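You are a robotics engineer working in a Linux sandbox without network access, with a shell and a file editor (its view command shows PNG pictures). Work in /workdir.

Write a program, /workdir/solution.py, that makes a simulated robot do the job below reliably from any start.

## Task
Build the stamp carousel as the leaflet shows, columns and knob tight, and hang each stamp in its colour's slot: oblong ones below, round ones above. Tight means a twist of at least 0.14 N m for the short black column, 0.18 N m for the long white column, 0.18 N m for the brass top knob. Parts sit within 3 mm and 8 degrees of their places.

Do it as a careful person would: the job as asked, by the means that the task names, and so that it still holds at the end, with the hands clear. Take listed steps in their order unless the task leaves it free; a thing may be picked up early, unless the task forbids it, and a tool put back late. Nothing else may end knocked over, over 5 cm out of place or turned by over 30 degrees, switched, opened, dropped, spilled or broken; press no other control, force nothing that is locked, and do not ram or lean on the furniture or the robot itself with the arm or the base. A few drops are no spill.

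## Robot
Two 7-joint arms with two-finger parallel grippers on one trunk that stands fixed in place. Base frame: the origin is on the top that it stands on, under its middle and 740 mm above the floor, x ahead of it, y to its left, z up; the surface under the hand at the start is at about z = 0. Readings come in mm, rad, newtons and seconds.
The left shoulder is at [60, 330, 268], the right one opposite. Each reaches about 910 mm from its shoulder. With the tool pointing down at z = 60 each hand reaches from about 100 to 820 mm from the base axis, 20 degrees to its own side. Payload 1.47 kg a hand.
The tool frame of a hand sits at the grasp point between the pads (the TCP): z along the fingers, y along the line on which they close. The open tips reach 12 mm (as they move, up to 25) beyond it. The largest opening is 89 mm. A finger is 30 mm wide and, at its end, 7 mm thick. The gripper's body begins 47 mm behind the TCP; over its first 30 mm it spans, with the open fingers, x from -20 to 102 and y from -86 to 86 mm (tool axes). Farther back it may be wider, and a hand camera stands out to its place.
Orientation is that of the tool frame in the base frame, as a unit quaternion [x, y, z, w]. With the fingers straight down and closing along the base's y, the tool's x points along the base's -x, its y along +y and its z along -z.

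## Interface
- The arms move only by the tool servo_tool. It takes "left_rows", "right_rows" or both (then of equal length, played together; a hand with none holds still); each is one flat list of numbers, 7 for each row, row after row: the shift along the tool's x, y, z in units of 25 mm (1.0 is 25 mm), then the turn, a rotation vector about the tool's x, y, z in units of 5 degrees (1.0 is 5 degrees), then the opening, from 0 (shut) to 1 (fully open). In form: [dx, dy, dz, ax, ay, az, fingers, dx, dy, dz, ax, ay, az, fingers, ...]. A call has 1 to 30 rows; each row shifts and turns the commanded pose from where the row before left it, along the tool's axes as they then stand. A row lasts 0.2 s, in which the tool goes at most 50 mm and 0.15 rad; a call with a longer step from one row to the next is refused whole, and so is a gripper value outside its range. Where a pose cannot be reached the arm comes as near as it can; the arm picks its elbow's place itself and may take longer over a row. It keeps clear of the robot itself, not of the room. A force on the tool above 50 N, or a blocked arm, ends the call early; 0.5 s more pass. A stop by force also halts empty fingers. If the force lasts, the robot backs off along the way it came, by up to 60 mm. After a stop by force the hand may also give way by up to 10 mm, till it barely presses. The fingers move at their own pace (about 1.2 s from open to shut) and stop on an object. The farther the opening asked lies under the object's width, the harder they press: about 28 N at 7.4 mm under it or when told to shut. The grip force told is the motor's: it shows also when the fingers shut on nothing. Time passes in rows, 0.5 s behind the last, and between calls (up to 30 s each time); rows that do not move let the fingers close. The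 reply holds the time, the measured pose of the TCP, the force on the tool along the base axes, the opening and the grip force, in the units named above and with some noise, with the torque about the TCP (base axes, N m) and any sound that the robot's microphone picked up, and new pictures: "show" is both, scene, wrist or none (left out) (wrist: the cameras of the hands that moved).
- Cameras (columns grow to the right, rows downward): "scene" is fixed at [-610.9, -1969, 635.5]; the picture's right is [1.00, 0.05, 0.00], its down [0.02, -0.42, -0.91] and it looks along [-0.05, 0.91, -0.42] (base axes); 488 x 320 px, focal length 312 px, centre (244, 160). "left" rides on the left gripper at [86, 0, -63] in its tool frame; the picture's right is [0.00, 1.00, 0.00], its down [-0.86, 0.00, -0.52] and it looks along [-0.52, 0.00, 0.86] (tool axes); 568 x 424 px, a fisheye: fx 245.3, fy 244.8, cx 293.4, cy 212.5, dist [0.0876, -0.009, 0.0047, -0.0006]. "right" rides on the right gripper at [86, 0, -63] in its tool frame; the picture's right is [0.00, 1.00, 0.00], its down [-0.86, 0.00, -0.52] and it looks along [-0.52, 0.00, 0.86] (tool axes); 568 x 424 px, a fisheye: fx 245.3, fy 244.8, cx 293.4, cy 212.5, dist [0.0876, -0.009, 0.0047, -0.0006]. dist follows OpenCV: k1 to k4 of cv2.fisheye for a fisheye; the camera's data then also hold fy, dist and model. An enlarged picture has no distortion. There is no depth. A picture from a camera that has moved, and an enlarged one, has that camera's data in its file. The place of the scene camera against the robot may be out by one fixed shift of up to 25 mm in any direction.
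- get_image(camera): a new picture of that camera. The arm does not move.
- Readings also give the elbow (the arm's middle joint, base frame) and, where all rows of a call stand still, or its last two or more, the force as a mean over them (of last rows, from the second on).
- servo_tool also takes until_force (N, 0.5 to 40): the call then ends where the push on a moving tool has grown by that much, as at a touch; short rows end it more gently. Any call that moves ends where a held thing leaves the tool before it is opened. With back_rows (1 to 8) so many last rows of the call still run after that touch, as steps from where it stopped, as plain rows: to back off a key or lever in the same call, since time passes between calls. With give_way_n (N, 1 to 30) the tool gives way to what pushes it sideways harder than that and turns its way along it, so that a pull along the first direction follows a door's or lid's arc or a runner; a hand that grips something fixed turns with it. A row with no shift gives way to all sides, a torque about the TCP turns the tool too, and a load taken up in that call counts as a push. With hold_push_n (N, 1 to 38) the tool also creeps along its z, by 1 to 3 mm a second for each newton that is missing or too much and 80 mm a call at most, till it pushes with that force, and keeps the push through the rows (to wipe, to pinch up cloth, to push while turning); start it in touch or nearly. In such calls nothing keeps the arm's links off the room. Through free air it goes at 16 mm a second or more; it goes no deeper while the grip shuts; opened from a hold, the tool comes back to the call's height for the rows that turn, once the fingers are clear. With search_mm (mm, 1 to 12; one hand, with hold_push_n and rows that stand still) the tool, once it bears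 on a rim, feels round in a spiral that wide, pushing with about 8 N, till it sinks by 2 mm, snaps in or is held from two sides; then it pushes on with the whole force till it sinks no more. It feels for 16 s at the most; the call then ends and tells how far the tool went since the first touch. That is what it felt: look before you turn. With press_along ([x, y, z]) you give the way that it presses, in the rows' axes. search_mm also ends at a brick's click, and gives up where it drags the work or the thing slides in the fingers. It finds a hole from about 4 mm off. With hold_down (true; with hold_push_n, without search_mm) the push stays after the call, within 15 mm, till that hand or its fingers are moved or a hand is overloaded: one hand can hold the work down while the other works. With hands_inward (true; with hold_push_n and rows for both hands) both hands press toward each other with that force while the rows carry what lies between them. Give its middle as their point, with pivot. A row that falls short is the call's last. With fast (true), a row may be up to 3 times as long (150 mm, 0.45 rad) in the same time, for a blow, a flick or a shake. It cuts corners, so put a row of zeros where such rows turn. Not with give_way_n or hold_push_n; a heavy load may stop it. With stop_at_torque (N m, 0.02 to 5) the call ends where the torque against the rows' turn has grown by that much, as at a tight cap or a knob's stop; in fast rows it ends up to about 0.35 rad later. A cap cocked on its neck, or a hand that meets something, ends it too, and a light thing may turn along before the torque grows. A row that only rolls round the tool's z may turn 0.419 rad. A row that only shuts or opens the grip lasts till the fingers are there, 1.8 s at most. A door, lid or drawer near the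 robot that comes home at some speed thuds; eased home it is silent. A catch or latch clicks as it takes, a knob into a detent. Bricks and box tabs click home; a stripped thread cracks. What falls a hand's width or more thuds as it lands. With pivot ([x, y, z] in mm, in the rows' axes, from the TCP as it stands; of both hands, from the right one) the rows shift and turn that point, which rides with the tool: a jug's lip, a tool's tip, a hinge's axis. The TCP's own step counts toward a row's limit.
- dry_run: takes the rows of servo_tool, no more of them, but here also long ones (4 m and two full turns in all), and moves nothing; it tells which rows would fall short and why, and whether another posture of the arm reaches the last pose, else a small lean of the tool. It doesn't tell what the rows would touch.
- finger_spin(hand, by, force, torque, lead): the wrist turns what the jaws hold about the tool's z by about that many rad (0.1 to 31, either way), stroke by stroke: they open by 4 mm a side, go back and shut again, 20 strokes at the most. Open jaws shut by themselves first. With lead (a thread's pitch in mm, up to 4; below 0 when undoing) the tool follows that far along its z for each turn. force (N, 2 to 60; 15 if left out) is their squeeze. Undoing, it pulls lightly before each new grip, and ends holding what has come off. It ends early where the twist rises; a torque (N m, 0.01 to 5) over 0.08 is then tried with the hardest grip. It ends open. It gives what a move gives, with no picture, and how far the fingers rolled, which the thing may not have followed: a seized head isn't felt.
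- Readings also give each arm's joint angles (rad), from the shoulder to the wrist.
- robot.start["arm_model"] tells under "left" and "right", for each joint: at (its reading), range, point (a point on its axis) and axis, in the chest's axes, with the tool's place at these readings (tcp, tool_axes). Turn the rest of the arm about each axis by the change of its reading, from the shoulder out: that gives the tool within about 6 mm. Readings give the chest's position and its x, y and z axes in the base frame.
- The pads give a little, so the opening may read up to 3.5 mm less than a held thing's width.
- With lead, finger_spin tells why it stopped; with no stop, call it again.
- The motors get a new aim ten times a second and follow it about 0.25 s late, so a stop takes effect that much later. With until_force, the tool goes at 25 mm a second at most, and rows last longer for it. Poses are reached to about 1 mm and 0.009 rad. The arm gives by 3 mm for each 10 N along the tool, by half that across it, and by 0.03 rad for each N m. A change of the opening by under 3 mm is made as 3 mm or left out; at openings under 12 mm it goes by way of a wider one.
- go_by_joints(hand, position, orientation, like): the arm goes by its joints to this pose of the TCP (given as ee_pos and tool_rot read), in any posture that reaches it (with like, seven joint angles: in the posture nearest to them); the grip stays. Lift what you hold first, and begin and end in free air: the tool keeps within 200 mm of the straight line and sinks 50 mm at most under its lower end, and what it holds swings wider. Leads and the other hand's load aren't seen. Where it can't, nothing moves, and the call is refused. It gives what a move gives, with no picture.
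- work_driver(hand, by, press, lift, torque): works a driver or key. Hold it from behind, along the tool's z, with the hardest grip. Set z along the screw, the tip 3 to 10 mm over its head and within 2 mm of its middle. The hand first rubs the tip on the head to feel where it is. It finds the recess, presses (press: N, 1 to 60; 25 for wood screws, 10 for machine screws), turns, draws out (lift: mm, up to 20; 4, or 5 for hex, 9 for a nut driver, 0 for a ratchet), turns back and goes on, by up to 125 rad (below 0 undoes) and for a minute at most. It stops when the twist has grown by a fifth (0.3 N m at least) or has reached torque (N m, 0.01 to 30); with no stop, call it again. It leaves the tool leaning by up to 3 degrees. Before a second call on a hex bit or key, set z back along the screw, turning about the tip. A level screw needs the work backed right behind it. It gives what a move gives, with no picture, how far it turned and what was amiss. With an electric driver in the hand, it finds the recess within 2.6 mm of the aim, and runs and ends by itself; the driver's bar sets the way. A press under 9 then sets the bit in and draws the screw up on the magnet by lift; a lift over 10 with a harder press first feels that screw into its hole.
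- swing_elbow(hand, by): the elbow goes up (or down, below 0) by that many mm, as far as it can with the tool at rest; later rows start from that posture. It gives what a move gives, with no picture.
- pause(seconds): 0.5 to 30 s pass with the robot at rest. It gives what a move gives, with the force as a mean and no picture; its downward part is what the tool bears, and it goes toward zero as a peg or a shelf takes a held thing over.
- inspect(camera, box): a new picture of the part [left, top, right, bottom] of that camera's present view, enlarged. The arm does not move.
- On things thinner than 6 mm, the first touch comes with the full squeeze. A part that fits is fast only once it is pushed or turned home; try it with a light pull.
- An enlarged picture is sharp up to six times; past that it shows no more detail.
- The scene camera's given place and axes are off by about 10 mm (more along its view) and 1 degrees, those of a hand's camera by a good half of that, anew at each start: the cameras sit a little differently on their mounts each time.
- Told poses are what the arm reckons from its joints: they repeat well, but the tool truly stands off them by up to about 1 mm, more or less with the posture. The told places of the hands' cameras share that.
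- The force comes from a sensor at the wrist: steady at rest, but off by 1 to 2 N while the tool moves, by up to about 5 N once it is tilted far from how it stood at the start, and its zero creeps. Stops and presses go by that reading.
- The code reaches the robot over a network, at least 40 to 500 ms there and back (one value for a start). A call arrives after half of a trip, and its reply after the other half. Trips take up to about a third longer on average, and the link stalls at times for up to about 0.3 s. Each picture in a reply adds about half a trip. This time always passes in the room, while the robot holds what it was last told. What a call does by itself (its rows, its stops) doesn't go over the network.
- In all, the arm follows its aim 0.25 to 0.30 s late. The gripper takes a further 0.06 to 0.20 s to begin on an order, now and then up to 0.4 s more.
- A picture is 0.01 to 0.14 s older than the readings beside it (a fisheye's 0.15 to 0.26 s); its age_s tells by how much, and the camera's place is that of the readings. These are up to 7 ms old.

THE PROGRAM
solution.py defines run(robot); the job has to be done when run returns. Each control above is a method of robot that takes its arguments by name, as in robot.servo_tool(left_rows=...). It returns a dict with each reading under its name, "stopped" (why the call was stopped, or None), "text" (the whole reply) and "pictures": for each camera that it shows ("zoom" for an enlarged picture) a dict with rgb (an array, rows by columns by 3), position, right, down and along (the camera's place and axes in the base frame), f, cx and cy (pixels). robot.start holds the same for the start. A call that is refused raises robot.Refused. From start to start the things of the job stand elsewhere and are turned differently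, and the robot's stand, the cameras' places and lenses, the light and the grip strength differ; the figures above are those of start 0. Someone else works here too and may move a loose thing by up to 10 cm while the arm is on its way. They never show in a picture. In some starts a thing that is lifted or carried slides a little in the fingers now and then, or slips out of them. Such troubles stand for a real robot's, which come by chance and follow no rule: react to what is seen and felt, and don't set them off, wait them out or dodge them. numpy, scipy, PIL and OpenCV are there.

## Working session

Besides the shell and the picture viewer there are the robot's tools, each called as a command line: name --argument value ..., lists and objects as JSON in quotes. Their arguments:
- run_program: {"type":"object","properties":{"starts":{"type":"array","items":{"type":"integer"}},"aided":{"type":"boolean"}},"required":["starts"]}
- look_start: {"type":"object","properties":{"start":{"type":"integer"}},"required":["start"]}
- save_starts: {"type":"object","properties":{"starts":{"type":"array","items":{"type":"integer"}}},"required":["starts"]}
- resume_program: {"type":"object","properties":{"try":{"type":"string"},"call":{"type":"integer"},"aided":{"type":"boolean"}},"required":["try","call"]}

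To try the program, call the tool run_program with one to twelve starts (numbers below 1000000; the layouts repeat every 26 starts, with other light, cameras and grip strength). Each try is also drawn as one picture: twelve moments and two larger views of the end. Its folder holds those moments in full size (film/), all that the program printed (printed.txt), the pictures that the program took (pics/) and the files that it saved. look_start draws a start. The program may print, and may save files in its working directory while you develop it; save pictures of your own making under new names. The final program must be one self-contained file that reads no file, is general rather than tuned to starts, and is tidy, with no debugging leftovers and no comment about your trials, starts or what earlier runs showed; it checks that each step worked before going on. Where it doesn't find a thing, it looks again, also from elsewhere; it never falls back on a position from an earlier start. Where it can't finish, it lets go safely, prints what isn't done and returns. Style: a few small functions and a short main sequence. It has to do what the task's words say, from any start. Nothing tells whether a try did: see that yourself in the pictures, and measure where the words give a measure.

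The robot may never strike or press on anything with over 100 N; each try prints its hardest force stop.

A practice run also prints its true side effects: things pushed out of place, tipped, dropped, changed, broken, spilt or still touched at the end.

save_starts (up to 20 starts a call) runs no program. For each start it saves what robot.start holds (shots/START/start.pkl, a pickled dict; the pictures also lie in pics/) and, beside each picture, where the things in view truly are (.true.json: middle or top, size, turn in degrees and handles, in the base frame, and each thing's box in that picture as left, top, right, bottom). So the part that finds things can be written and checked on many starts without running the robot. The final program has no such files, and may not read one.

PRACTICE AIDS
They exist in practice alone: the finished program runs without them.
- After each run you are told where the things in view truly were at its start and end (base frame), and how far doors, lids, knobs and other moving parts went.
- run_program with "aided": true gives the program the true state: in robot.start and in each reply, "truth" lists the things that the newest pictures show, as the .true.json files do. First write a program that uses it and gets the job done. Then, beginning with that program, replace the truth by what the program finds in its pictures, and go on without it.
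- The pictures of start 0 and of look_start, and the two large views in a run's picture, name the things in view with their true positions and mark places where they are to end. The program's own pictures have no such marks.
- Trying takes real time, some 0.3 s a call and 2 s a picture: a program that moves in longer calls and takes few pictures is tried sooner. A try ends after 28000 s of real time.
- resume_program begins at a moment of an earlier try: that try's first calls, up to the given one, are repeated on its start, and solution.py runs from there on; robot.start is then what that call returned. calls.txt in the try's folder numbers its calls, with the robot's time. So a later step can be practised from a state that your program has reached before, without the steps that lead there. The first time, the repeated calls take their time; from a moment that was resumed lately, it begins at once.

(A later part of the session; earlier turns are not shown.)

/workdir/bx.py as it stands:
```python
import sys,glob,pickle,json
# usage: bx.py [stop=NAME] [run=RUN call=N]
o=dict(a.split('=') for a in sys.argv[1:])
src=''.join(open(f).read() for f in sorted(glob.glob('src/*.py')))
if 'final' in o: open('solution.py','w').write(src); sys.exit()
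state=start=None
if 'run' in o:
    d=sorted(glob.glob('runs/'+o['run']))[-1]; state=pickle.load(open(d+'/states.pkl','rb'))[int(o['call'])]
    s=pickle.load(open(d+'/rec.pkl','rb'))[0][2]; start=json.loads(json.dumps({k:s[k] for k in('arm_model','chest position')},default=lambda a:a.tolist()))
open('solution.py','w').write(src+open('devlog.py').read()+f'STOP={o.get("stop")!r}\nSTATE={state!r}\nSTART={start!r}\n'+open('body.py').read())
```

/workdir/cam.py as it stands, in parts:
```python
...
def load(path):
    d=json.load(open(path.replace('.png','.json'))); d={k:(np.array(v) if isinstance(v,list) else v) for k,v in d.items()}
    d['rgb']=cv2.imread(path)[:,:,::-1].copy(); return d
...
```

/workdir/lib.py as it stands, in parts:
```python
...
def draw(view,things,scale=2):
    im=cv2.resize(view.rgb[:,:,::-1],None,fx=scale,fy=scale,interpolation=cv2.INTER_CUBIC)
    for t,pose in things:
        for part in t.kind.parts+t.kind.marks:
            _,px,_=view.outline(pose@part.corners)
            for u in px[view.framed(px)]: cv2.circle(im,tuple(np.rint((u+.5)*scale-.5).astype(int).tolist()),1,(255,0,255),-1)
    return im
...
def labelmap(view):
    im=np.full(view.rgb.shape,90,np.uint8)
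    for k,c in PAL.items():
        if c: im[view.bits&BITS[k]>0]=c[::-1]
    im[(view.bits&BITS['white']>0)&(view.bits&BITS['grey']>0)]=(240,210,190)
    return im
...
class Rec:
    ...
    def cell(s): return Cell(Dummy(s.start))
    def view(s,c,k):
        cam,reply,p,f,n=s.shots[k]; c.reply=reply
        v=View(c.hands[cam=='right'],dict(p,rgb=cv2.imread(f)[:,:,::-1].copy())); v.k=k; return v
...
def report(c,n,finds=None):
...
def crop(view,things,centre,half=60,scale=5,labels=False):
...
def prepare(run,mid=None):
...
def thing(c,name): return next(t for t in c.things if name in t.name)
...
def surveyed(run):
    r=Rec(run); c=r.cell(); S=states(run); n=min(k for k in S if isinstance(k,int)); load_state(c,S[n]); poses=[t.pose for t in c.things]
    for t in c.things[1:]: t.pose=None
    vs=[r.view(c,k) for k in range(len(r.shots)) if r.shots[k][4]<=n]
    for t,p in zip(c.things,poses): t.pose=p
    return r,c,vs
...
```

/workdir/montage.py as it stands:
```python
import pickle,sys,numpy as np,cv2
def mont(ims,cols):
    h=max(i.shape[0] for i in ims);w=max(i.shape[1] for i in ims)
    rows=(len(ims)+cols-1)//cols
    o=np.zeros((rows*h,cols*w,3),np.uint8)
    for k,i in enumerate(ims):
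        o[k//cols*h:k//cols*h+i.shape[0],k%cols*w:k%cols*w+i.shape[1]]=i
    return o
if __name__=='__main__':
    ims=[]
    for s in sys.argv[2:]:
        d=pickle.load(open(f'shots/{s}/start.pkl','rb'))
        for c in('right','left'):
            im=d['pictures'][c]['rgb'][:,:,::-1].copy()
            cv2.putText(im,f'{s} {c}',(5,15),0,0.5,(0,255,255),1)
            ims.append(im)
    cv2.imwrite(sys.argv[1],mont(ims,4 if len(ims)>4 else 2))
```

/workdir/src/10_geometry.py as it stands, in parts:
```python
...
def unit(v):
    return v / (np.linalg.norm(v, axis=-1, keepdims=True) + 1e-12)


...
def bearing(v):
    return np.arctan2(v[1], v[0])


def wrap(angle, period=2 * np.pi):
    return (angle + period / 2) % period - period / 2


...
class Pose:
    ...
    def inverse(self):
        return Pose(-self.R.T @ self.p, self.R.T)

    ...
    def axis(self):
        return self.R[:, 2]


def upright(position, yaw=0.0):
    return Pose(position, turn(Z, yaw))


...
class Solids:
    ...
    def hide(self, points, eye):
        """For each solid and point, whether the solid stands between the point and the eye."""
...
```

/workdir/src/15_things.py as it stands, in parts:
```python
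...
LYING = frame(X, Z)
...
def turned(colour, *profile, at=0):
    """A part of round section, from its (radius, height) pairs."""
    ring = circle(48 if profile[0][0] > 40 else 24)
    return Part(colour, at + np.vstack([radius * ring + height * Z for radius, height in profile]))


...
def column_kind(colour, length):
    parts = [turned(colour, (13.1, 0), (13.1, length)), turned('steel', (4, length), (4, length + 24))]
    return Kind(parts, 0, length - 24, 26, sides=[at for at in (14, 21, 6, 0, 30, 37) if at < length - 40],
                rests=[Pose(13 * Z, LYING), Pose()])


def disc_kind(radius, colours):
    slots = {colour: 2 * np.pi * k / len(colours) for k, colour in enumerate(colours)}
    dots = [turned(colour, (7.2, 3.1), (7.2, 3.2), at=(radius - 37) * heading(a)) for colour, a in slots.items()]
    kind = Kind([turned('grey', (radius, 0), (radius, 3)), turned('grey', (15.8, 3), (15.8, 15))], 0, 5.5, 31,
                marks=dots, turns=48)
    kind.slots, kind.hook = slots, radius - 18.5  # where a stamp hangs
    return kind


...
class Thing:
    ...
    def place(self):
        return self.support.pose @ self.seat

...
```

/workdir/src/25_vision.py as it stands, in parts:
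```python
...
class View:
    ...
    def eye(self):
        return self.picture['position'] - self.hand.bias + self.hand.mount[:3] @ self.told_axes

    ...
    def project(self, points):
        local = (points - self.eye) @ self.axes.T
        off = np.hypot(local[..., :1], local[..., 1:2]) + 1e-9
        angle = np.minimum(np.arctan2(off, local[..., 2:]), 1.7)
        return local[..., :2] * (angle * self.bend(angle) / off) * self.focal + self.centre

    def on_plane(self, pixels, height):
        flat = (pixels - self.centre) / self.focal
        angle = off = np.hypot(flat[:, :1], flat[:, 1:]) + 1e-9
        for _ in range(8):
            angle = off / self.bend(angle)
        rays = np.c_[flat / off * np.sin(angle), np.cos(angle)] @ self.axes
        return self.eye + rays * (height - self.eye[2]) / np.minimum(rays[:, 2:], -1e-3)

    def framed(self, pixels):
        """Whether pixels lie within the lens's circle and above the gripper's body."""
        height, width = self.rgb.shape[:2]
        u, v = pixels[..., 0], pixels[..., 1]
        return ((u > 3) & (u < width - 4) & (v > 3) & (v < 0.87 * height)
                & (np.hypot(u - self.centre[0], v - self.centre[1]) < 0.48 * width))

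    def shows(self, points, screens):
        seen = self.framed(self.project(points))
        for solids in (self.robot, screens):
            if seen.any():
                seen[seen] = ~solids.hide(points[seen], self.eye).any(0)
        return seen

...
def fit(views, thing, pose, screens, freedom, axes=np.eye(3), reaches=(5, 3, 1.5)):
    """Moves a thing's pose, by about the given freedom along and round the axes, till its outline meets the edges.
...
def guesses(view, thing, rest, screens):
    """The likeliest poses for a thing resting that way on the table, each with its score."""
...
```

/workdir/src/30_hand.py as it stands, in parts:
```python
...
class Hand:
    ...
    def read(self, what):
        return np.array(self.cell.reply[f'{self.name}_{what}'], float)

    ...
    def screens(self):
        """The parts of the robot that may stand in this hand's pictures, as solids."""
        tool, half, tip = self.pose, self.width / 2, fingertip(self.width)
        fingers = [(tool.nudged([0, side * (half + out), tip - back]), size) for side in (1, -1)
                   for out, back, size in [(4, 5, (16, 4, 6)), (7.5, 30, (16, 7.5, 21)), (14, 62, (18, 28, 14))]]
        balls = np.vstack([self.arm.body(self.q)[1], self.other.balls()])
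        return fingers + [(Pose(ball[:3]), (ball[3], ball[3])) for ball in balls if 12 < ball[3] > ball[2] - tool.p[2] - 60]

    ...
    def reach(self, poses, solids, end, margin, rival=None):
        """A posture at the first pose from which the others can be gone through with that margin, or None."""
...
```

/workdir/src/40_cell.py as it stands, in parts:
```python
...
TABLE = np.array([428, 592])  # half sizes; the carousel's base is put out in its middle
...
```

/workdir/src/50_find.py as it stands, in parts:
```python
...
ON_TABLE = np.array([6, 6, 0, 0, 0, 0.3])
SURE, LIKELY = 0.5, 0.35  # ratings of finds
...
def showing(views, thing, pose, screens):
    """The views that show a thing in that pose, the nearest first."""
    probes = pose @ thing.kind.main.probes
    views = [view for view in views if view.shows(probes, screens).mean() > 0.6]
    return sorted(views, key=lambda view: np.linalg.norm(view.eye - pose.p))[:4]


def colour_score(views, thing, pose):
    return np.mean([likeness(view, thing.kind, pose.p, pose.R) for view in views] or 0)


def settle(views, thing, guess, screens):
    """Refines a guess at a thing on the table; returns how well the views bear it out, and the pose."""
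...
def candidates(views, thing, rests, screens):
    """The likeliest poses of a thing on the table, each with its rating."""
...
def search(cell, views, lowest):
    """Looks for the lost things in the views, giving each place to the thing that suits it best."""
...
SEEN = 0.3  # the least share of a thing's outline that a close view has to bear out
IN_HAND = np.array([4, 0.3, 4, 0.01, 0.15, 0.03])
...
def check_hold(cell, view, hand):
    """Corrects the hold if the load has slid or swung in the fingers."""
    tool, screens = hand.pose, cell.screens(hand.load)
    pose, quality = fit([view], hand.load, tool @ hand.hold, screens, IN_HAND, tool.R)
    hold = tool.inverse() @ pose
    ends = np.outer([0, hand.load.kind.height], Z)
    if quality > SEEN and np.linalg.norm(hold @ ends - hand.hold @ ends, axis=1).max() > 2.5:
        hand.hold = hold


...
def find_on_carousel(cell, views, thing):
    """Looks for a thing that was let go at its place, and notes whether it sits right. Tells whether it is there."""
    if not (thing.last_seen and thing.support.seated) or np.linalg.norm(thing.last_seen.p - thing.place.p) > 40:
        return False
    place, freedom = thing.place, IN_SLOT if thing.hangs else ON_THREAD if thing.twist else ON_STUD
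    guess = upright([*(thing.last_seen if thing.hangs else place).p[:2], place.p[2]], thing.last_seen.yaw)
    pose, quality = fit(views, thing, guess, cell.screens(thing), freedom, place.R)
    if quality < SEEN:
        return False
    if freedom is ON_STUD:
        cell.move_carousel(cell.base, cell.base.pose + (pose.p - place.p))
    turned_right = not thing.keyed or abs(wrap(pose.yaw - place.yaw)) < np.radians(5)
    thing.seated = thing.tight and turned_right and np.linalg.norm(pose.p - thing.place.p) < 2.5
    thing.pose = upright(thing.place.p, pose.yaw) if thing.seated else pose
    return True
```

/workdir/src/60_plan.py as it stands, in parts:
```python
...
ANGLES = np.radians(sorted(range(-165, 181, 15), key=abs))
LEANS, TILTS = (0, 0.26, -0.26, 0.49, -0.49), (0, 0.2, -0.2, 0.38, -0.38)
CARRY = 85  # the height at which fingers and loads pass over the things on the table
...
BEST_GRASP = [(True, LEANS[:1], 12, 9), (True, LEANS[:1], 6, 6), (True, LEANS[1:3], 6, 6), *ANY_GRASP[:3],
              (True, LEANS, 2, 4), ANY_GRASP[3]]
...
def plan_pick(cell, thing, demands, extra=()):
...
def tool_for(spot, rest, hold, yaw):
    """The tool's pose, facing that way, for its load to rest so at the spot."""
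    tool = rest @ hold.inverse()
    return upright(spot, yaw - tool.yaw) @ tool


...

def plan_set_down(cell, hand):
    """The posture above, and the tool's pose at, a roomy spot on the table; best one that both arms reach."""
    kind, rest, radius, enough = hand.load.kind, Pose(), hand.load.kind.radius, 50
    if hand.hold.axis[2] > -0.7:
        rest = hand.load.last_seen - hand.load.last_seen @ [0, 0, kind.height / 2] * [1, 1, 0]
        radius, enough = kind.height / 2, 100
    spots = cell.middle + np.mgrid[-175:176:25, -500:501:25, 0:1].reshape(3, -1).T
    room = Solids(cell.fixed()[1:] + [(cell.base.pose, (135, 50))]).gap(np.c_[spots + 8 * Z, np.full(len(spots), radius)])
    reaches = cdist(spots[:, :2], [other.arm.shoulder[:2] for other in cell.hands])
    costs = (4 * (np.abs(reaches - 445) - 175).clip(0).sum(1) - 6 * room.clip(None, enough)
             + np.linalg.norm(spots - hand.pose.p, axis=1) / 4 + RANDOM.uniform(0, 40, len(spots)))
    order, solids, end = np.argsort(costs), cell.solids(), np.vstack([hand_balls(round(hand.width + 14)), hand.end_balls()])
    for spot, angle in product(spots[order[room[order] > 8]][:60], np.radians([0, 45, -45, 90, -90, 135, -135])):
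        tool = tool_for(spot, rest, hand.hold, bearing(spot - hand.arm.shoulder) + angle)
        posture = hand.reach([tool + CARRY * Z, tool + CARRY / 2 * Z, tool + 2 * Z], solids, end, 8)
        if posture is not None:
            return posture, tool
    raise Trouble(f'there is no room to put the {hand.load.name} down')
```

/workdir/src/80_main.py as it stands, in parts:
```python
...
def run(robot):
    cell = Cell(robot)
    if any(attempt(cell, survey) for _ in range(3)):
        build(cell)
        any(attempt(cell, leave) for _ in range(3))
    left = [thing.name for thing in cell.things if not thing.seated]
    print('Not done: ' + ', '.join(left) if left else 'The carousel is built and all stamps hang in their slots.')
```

```bash
cd /workdir && python3 - <<'E'
import re
def sub(f,a,b):
    s=open(f).read(); assert a in s,(f,a); open(f,'w').write(s.replace(a,b))
sub('src/15_things.py',"turned(colour, (13.1, 0), (13.1, length)), turned('steel', (4, length), (4, length + 24))","turned(colour, (12.7, 0), (12.7, length)), turned('steel', (3.6, length), (3.6, length + 24))")
sub('src/15_things.py',"rests=[Pose(13 * Z, LYING), Pose()])","rests=[Pose(12.6 * Z, LYING), Pose()])")
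sub('src/15_things.py',"radius - 18.5","radius - 18")
sub('src/50_find.py','''    tool, screens = hand.pose, cell.screens(hand.load)
    pose, quality = fit([view], hand.load, tool @ hand.hold, screens, IN_HAND, tool.R)
    hold = tool.inverse() @ pose
    ends = np.outer([0, hand.load.kind.height], Z)
    if quality > SEEN and np.linalg.norm(hold @ ends - hand.hold @ ends, axis=1).max() > 2.5:
        hand.hold = hold
''','''    tool, before = hand.pose, hand.pose @ hand.hold
    pose, quality = fit([view], hand.load, before, cell.screens(hand.load), IN_HAND, tool.R)
    ends = np.outer([0, hand.load.kind.height], Z)
    across_view = np.cross(pose @ ends - before @ ends, unit(before @ ends - view.eye))
    if quality > SEEN and np.linalg.norm(across_view, axis=1).max() > 2.5:
        hand.hold = tool.inverse() @ pose
''')
sub('src/50_find.py','''    turned_right = not thing.keyed or abs(wrap(pose.yaw - place.yaw)) < np.radians(5)
    thing.seated = thing.tight and turned_right and np.linalg.norm(pose.p - thing.place.p) < 2.5
    thing.pose = upright(thing.place.p, pose.yaw) if thing.seated else pose
''','''    off = thing.place.inverse() @ pose
    home = off.p[0] < 2.2 and (np.abs(off.p) < [4, 4, 3]).all() if thing.hangs else np.linalg.norm(off.p) < 3
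    thing.seated = thing.tight and home and not (thing.keyed and abs(off.yaw) > np.radians(5.5))
    thing.pose = upright(thing.place.p if thing.seated else pose.p, pose.yaw)
''')
sub('src/60_plan.py','''    for spot, angle in product(spots[order[room[order] > 8]][:60], np.radians([0, 45, -45, 90, -90, 135, -135])):
        tool = tool_for(spot, rest, hand.hold, bearing(spot - hand.arm.shoulder) + angle)
        posture = hand.reach([tool + CARRY * Z, tool + CARRY / 2 * Z, tool + 2 * Z], solids, end, 8)
        if posture is not None:
            return posture, tool
''','''    for (rank, spot), angle in product(enumerate(spots[order[room[order] > 8]][:70]), ANGLES[np.abs(ANGLES) % 0.78 < 0.03]):
        tool = tool_for(spot, rest, hand.hold, bearing(spot - hand.arm.shoulder) + angle)
        posture = hand.reach([tool + CARRY * Z, tool + CARRY / 2 * Z, tool + 2 * Z], solids, end, 8)
        if posture is not None and (standing or rank > 15 or easily_taken(cell, hand.load, tool @ hand.hold)):
            return posture, tool
''')
sub('src/60_plan.py','ANGLES[np.abs(ANGLES) % 0.78 < 0.03]','EIGHTHS')
sub('src/60_plan.py','LEANS, TILTS =','EIGHTHS = np.radians([0, 45, -45, 90, -90, 135, -135])\nLEANS, TILTS =')
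sub('src/60_plan.py','''    if hand.hold.axis[2] > -0.7:
''','''    standing = hand.hold.axis[2] < -0.7
    if not standing:
''')
sub('src/60_plan.py','''def plan_set_down(''','''def easily_taken(cell, thing, pose):
    """Whether a thing that is now held could be taken up for its seat from that pose."""
    thing.pose = pose
    pick, thing.pose = plan_pick(cell, thing, BEST_GRASP[:1]), None
    return bool(pick)


def plan_set_down(''')
E
cat > t15.py <<'E'
from lib import *
r,c,vs=surveyed('022_start6')
for name in('short','long','white round','black round','black obl'):
  t=thing(c,name); sc=c.screens(t)
  for R in((5,3,1.5),(9,5,3,1.5)):
    fit.__defaults__=(np.eye(3),R)
    print(name,R,[ (round(a,2),b.p.round(1).tolist()[:2]) for a,b in candidates(vs,t,t.kind.rests[:1],sc)][:3])
E
python3 t15.py; python3 t12.py 6 0 5
```

```text
short (5, 3, 1.5) [(np.float64(0.57), [298.7, 194.4]), (np.float64(0.36), [341.5, 121.4]), (np.float64(0.16), [313.4, 169.8])]
short (9, 5, 3, 1.5) [(np.float64(0.64), [301.0, 190.0]), (np.float64(0.34), [340.8, 122.5]), (np.float64(0.24), [315.8, 165.9])]
long (5, 3, 1.5) [(np.float64(0.43), [-54.2, 426.7]), (np.float64(0.07), [-45.6, 276.1]), (np.float64(0.34), [-37.3, 461.6])]
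long (9, 5, 3, 1.5) [(np.float64(0.46), [-54.3, 426.4]), (np.float64(0.07), [-45.6, 276.1]), (np.float64(0.31), [-39.9, 462.1])]
white round (5, 3, 1.5) [(np.float64(0.48), [294.6, -298.5]), (np.float64(0.12), [272.6, 319.2]), (np.float64(0.11), [270.2, 357.0])]
white round (9, 5, 3, 1.5) [(np.float64(0.51), [294.5, -298.5]), (np.float64(0.12), [271.9, 321.7]), (np.float64(0.11), [270.8, 357.0])]
black round (5, 3, 1.5) [(np.float64(0.7), [242.8, -136.8]), (np.float64(0.08), [305.9, 56.0]), (np.float64(0.13), [377.5, 8.9])]
black round (9, 5, 3, 1.5) [(np.float64(0.73), [242.8, -136.8]), (np.float64(0.09), [306.4, 56.1]), (np.float64(0.1), [377.2, 8.8])]
black obl (5, 3, 1.5) [(np.float64(0.62), [407.4, -314.4]), (np.float64(0.08), [305.5, 55.9]), (np.float64(0.14), [328.9, 3.4])]
black obl (9, 5, 3, 1.5) [(np.float64(0.63), [407.3, -314.3]), (np.float64(0.1), [305.8, 55.9]), (np.float64(0.14), [328.0, 4.5])]
6 OK  82 422 8s 
0 OK  89 452 11s Lgrob DOWN Lyero/l15/p6
5 FAIL teal oblong stamp  86 453 60s Lpuob/l15/p6 DOWN Lrero DOWN Lladi/l15/p6 Llowh/l11 Lreob/l15/p6 !there is no free way for the left ar Rreob/l28/p6 DOWN Lyeob/p6 Rgrob/l15/p6 Lteob DOWN
```

```bash
cd /workdir && cat > t15.py <<'E'
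from lib import *
r,c,vs=surveyed('022_start6')
t=thing(c,'long white'); sc=c.screens(t); print(t.pose.p,t.pose.axis)
good=upright([394.6,-31.1,0],bearing(t.pose.axis))@t.kind.rests[0]
print(settle(vs,t,good,sc)[0])
for v in vs:
    g=guesses(v,t,t.kind.rests[0],sc)
    print(v.k,v.hand.name,v.shows(good@t.kind.main.probes,sc).mean().round(2),'%.2f'%colour_score([v],t,good),np.linalg.norm(v.eye-good.p).round(),[(round(float(s),2),p.p[:2].round().tolist()) for s,p in g])
ims=[crop(v,[(t,good)],good@[0,0,40],40,4,True) for v in showing(vs,t,good,sc)]
cv2.imwrite('v/a.png',mont(ims,2))
E
python3 t15.py
```

```text
[394.6 -31.1  13. ] [1.  0.1 0. ]
0.7511893907553043
0 left 1.0 1.00 483.0 [(1.0, [468.0, -31.0]), (0.83, [501.0, -30.0]), (0.78, [442.0, -33.0])]
1 left 0.0 0.50 533.0 [(1.0, [-38.0, 461.0]), (1.0, [-40.0, 491.0]), (1.0, [-40.0, 448.0])]
2 left 0.96 0.98 372.0 [(1.0, [-42.0, 500.0]), (1.0, [-54.0, 541.0]), (0.98, [392.0, -28.0])]
3 left 1.0 0.97 372.0 [(1.0, [470.0, -30.0]), (1.0, [-42.0, 275.0]), (0.95, [-57.0, 262.0])]
4 left 1.0 0.83 498.0 [(0.96, [472.0, -32.0]), (0.81, [445.0, -37.0]), (0.79, [495.0, 423.0])]
5 left 1.0 0.81 706.0 [(1.0, [-56.0, 388.0]), (1.0, [-55.0, 426.0]), (1.0, [-52.0, 314.0])]
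6 left 1.0 0.92 205.0 [(1.0, [464.0, -32.0]), (0.92, [493.0, -30.0]), (0.81, [517.0, -30.0])]
7 left 1.0 1.00 237.0 [(1.0, [470.0, -29.0]), (1.0, [-43.0, 135.0]), (0.98, [-42.0, 183.0])]
8 left 0.54 0.71 115.0 [(0.79, [460.0, -30.0]), (0.78, [263.0, 202.0]), (0.71, [431.0, -25.0])]
9 left 1.0 1.00 265.0 [(1.0, [472.0, -29.0]), (0.98, [153.0, -402.0]), (0.91, [158.0, -373.0])]
10 right 0.0 0.50 643.0 [(0.97, [-80.0, -535.0]), (0.9, [-71.0, -558.0]), (0.88, [-37.0, -316.0])]
11 right 0.0 0.50 487.0 [(0.94, [-8.0, -435.0]), (0.8, [81.0, -402.0]), (0.75, [108.0, -418.0])]
12 right 1.0 0.99 356.0 [(1.0, [469.0, -29.0]), (1.0, [-13.0, -265.0]), (0.89, [-8.0, -236.0])]
13 right 1.0 1.00 357.0 [(1.0, [469.0, -29.0]), (1.0, [-51.0, 187.0]), (1.0, [-51.0, 215.0])]
14 right 1.0 0.97 459.0 [(1.0, [468.0, -28.0]), (0.87, [243.0, 216.0]), (0.76, [502.0, -25.0])]
15 right 0.88 0.84 662.0 [(0.96, [470.0, -17.0]), (0.95, [-46.0, -314.0]), (0.86, [-26.0, -344.0])]
16 right 1.0 0.94 204.0 [(1.0, [390.0, -31.0]), (0.95, [493.0, -30.0]), (0.83, [518.0, -45.0])]
17 right 1.0 0.99 271.0 [(1.0, [470.0, -28.0]), (0.9, [-6.0, -261.0]), (0.87, [-78.0, -376.0])]
18 right 0.62 0.74 121.0 [(0.94, [302.0, -213.0]), (0.93, [208.0, -289.0]), (0.91, [153.0, -384.0])]
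19 right 1.0 0.99 232.0 [(1.0, [469.0, -29.0]), (0.97, [-32.0, 101.0]), (0.96, [-41.0, 107.0])]
```

```bash
cd /workdir && cat > t15.py <<'E'
from lib import *
r,c,vs=surveyed('022_start6')
t=thing(c,'long white'); sc=c.screens(t)
cs=candidates(vs,t,t.kind.rests[:1],sc); print([(round(float(a),2),b.p.round().tolist()) for a,b in cs])
ims=[]
for k in(1,5,13):
    v=vs[k]; ims+= [draw(v,[(t,p) for _,p in cs],1),labelmap(v)]
cv2.imwrite('v/a.png',mont(ims,2))
E
python3 t15.py
```

```text
[(0.43, [-54.0, 427.0, 13.0]), (0.07, [-46.0, 276.0, 13.0]), (0.34, [-37.0, 462.0, 13.0]), (0.54, [468.0, -27.0, 13.0]), (0.18, [-55.0, 541.0, 13.0])]
```

View /workdir/v/a.png

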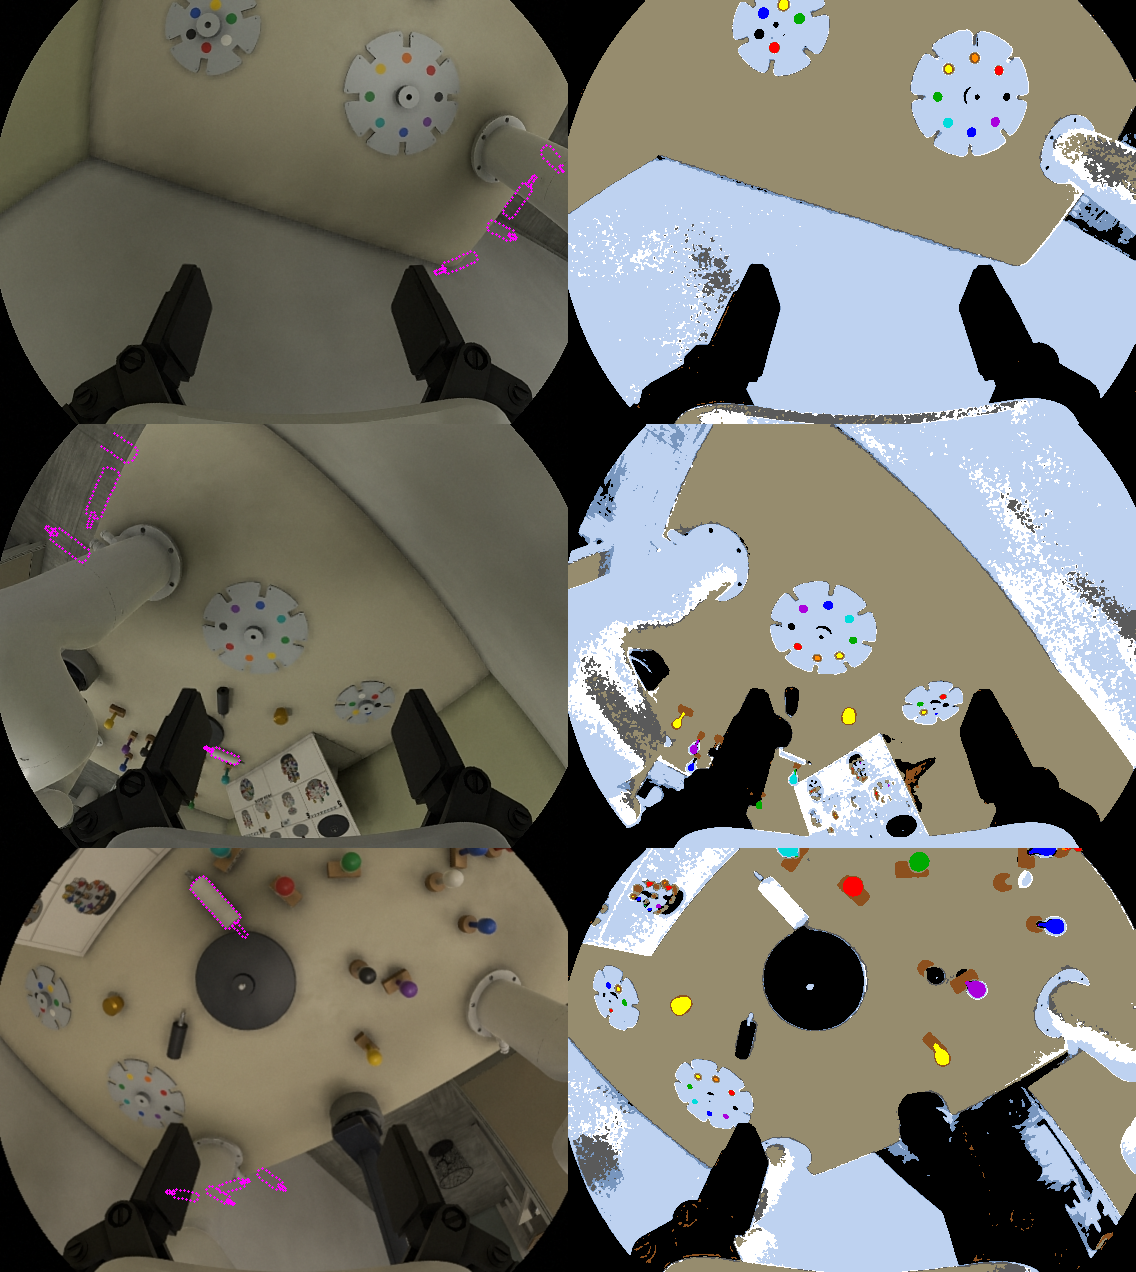

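```bash
cd /workdir && cat > t15.py <<'E'
from lib import *
r,c,vs=surveyed('022_start6')
print(c.middle, vs[1].on_plane(np.array([[450,265.],[505,192],[92,158]]),0)-c.middle, vs[13].on_plane(np.array([[245,1175-848.],[500,1048-848]]),0)-c.middle)
ims=[]
for run in('019_start5','019_start13','019_start1'):
    r,c,vs=prepare(run)
    g=np.mgrid[-500:500:2,-700:700:2,0:1].reshape(3,-1).T+c.middle; acc=np.full((len(vs),len(g),3),np.nan,np.float32)
    for k,v in enumerate(vs):
        ok=v.shows(g,c.screens())|(v.framed(v.project(g))&~v.robot.hide(g,v.eye).any(0)); px=np.rint(v.project(g[ok])).astype(int); acc[k,ok]=v.rgb[px[:,1],px[:,0]]/v.table_colour*[150,140,115]
    im=np.nan_to_num(np.nanmedian(acc,0)).reshape(500,700,3)[::-1,::-1,::-1].clip(0,255).astype(np.uint8).copy()
    for x in(-428,-335,428): cv2.line(im,(0,int(250-x/2)),(700,int(250-x/2)),(255,0,255),1)
    for y in(-592,592): cv2.line(im,(int(350-y/2),0),(int(350-y/2),500),(255,0,255),1)
    ims.append(im); print(run,c.middle)
cv2.imwrite('v/a.png',mont(ims,2))
E
python3 t15.py 2>&1 | grep -v Warn
```

```text
[319.   10.5   0. ] [[-346.   579.4    0. ]
 [-341.2  378.9    0. ]
 [ 421.8  589.2    0. ]] [[-367.   322.8    0. ]
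 [-365.9 -339.7    0. ]]
Traceback (most recent call last):
  File "/workdir/t15.py", line 6, in <module>
    r,c,vs=prepare(run)
           ~~~~~~~^^^^^
  File "/workdir/lib.py", line 86, in prepare
    ps=[calibrate(c,h,[v for v in vs if v.hand is h]) for h in c.hands]
        ~~~~~~~~~^^^^^^^^^^^^^^^^^^^^^^^^^^^^^^^^^^^^
  File "<string>", line 977, in calibrate
lib.Trouble: the left camera does not see the base
```

```bash
cd /workdir && ls runs/019_start5/pics | wc -l; ls runs/019_start13/pics | wc -l; ls runs/019_start1/pics | wc -l;  ls runs/021_start5/pics | wc -l; python3 - <<'E'
import re
s=open('/workdir/t15.py').read()
s=s.replace("    r,c,vs=prepare(run)\n","    r=Rec(run); c=r.cell(); c.middle=np.array([*{'5':(167,160),'3':(320,-92),'1':(317,112)}[run[-1]],0.]); c.base.pose=Pose(c.middle); vs=[r.view(c,k) for k in range(len(r.shots))]\n").replace("'019_start5'","'021_start5'")
open('/workdir/t15.py','w').write(s)
E
python3 t15.py 2>&1 | grep -v "Warn\|nanmed" | tail -4
```

```text
12
44
42
78
 [-365.9 -339.7    0. ]]
021_start5 [167. 160.   0.]
019_start13 [320. -92.   0.]
019_start1 [317. 112.   0.]
```

View /workdir/v/a.png

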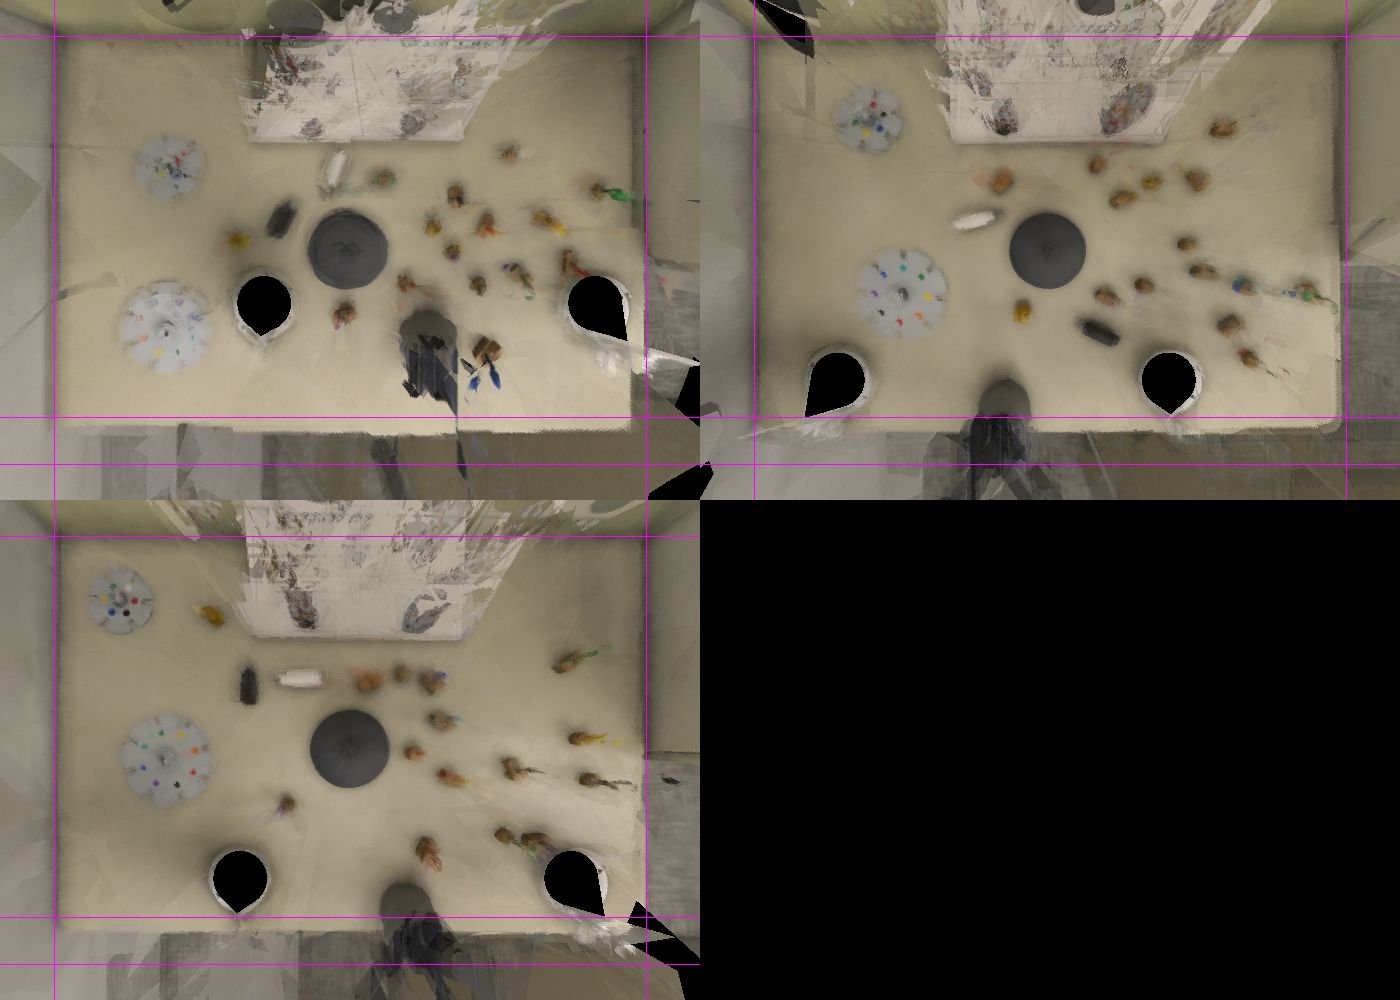

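```bash
cd /workdir && cat > ed.py <<'E'
def sub(f,a,b):
    import glob
    f=glob.glob('/workdir/src/'+f+'*')[0]
    s=open(f).read(); assert s.count(a)==1,(f,s.count(a),a); open(f,'w').write(s.replace(a,b))
E
python3 - <<'E'
from ed import sub
sub('40',"TABLE = np.array([428, 592])  # half sizes; the carousel's base is put out in its middle","NEAR, FAR = np.array([[-360, -572], [428, 592]])  # the table's corners, from where the base is put out")
sub('40',"[TABLE[0] + 500, 0, 0]","[FAR[0] + 500, 0, 0]")
sub('40',"[0, TABLE[1] + 500, 0]","[0, FAR[1] + 500, 0]")
sub('40',"[450, -TABLE[1] - 500, 0]","[450, NEAR[1] - 520, 0]")
sub('40',"        return (np.abs(points - self.middle)[:, :2] < TABLE - 8).all(1)","        spots = (points - self.middle)[:, :2]\n        return ((spots > NEAR + 8) & (spots < FAR - 8)).all(1)")
sub('50',"pose, quality = fit(views, thing, guess, screens, ON_TABLE)\n    return quality","pose, quality = fit(views, thing, guess, screens, ON_TABLE, reaches=(9, 5, 3, 1.5))\n    return quality")
sub('50',"""    return [settle(views, thing, distinct[k], screens) for k in np.argsort(scores)[::-1][:5] if scores[k] > 0.55]
""","""    finds = [settle(views, thing, distinct[k], screens) for k in np.argsort(scores)[::-1][:5] if scores[k] > 0.55]
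    return finds + [settle(views, thing, end_for_end(thing, pose), screens)
                    for rating, pose in finds if rating > 0.25 and pose.axis[2] < 0.9]
""")
sub('50',"def candidates(","""def end_for_end(thing, pose):
    middle = pose @ thing.kind.main.middle
    return upright(middle, np.pi) @ (pose - middle)


def candidates(""")
E
cat > t15.py <<'E'
from lib import *
import sys
for run in sys.argv[1:]:
    r,c,vs=surveyed(run)
    for t in c.things[1:]: t.pose=None
    t0=time.time(); finds=search(c,vs,LIKELY); print(report(c,int(run.split('start')[1]),finds)); print(time.time()-t0)
E
python3 t15.py 022_start6
```

```text
short black column   [301. 190.  13.] ax[ 0.5 -0.9  0. ] | 0.64* 0.43L 0.39L 0.34L 0.29L 0.28L 0.27L 0.26L 0.25L 0.11L
large disc           [275. 338.   0.] ax[0. 0. 1.] err[ 1.  -1.2] dyaw -0.3 | 0.74* 0.07 0.06
long white column    [395. -31.  13.] ax[1.  0.1 0. ] | 0.75* 0.54L 0.26L 0.25L 0.19L 0.19L 0.09L
red oblong stamp     [ 387. -112.    0.] ax[0. 0. 1.] err[ 1.7 -1.8] dyaw -1 lab 9.2 | 0.71 0.34
orange oblong stamp  [ 428. -231.    0.] ax[0. 0. 1.] err[ 2.4 -2. ] dyaw 3 lab 4.5 | 0.77*
yellow oblong stamp  [129. -90.   0.] ax[0. 0. 1.] err[ 2.1 -2.1] dyaw -1 lab 5.9 | 0.79 0.32
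green oblong stamp   [ 369. -191.    0.] ax[0. 0. 1.] err[ 1.2 -1.8] dyaw -0 lab 4.9 | 0.82 0.36
teal oblong stamp    [470. -81.   0.] ax[0. 0. 1.] err[ 1.  -1.2] dyaw -0 lab 8.3 | 0.61*
blue oblong stamp    [ 315. -354.    0.] ax[0. 0. 1.] err[ 1.5 -1.8] dyaw 0 lab 2.2 | 0.72* 0.32
purple oblong stamp  [ 196. -178.    0.] ax[0. 0. 1.] err[ 1.3 -1.7] dyaw -1 lab 1.5 | 0.82*
black oblong stamp   [ 407. -314.    0.] ax[0. 0. 1.] err[ 1.4 -1.3] dyaw 0 lab 1.5 | 0.64 0.31 0.27 0.15 0.10
small disc           [562. 345.   0.] ax[0. 0. 1.] err[ 1.6 -1.3] dyaw 0.5 | 0.72* 0.17 0.14 0.09 0.08
brass knob           [436. 210.   0.] ax[0. 0. 1.] | 0.85*
red round stamp      [ 301. -416.    0.] ax[0. 0. 1.] err[ 1.7 -1.2] | 0.76* 0.41
white round stamp    [ 295. -299.    0.] ax[0. 0. 1.] err[ 1.6 -2.5] | 0.51* 0.51 0.37L 0.37L 0.22L 0.20 0.15L 0.14L 0.08 0.08 0.08L 0.07
green round stamp    [ 498. -397.    0.] ax[0. 0. 1.] err[ 1.3 -0.9] | 0.80* 0.50
yellow round stamp   [ 426. -386.    0.] ax[0. 0. 1.] err[ 1.3 -0.4] | 0.75* 0.44
blue round stamp     [ 216. -322.    0.] ax[0. 0. 1.] err[ 0.5 -1.8] | 0.80* 0.39
black round stamp    [ 243. -137.    0.] ax[0. 0. 1.] err[ 0.8 -1.8] | 0.72* 0.40 0.15 0.09
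14.707311153411865
```

```bash
cd /workdir && python3 t12.py 7 && python3 bx.py
```

```text
7 OK  88 435 10s Llowh/l11 Rwhro/l15/p6
```

run_program --starts '[7]'

```text
start 7: the program ran to its end; ended at 900 s after 541 calls; force stops 0; side effects: none; picture: runs/023_start7/film.png
truly, at the start (base frame, mm): large slotted disc middle [257.0, 354.0, 8.0], turned 84.0 degrees; red oblong stamp middle [430.0, -187.0, 33.0], turned -13.0 degrees; orange oblong stamp middle [194.0, 87.0, 33.0], turned 25.0 degrees; yellow oblong stamp middle [246.0, -180.0, 33.0], turned -168.0 degrees; green oblong stamp middle [167.0, -26.0, 33.0], turned 60.0 degrees; teal oblong stamp middle [407.0, -381.0, 33.0], turned 60.0 degrees; blue oblong stamp middle [122.0, -171.0, 33.0], turned -80.0 degrees; purple oblong stamp middle [213.0, -99.0, 33.0], turned -13.0 degrees; black oblong stamp middle [421.0, -468.0, 33.0], turned -19.0 degrees; small slotted disc middle [535.0, 352.0, 8.0], turned -98.0 degrees; red round stamp middle [340.0, -368.0, 33.0], turned 26.0 degrees; white round stamp middle [192.0, -433.0, 33.0], turned -32.0 degrees; green round stamp middle [268.0, -273.0, 33.0], turned 70.0 degrees; yellow round stamp middle [468.0, -72.0, 33.0], turned -145.0 degrees; blue round stamp middle [199.0, -255.0, 33.0], turned -146.0 degrees; black round stamp middle [429.0, -319.0, 33.0], turned 55.0 degrees
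truly, at the end (base frame, mm): large slotted disc middle [318.0, 12.0, 94.0], turned 63.0 degrees; red oblong stamp middle [352.0, 79.0, 79.0], turned 153.0 degrees; orange oblong stamp middle [294.0, 82.0, 79.0], turned -163.0 degrees; yellow oblong stamp middle [252.0, 46.0, 79.0], turned -118.0 degrees; green oblong stamp middle [248.0, -11.0, 79.0], turned -72.0 degrees; teal oblong stamp middle [285.0, -54.0, 79.0], turned -27.0 degrees; blue oblong stamp middle [122.0, -171.0, 33.0], turned -80.0 degrees; purple oblong stamp middle [213.0, -99.0, 33.0], turned -13.0 degrees; black oblong stamp middle [421.0, -468.0, 33.0], turned -19.0 degrees; small slotted disc middle [535.0, 352.0, 8.0], turned -98.0 degrees; red round stamp middle [340.0, -368.0, 33.0], turned 26.0 degrees; white round stamp middle [192.0, -433.0, 33.0], turned -32.0 degrees; green round stamp middle [268.0, -273.0, 33.0], turned 70.0 degrees; yellow round stamp middle [468.0, -72.0, 33.0], turned -145.0 degrees; blue round stamp middle [199.0, -255.0, 33.0], turned -146.0 degrees; black round stamp middle [429.0, -319.0, 33.0], turned 55.0 degrees
truly, parts that move: first tall cupboard door turns from 0 (shut) to 90 (open) degrees: 0 at the start, 0 to 0 on the way, 0 at the end
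[210] Trying again: the orange oblong stamp does not go into its place.
[235] Trying again: the orange oblong stamp does not go into its place.
[260] Trying again: the orange oblong stamp does not go into its place.
[285] Trying again: the orange oblong stamp does not go into its place.
[394] Trying again: the left arm finds no way.
[398] Trying again: the left arm finds no way.
[400] Trying again: the left arm finds no way.
[402] Trying again: the left arm finds no way.
[404] Trying again: the left arm finds no way.
[406] Trying again: the left arm finds no way.
[408] Trying again: the left arm finds no way.
[410] Trying again: the left arm finds no way.
[412] Trying again: the left arm finds no way.
[414] Trying again: the left arm finds no way.
[416] Trying again: the left arm finds no way.
[418] Trying again: the left arm finds no way.
[420] Trying again: the left arm finds no way.
[422] Trying again: the left arm finds no way.
[424] Trying again: the left arm finds no way.
[426] Trying again: the left arm finds no way.
[428] Trying again: the left arm finds no way.
[430] Trying again: the left arm finds no way.
[432] Trying again: the left arm finds no way.
[434] Trying again: the left arm finds no way.
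[436] Trying again: the left arm finds no way.
[438] Trying again: the left arm finds no way.
[440] Trying again: the left arm finds no way.
[442] Trying again: the left arm finds no way.
[445] Not done: blue oblong stamp, purple oblong stamp, black oblong stamp, small disc, brass knob, red round stamp, white round stamp, green round stamp, yellow round stamp, blue round stamp, black round stamp
```

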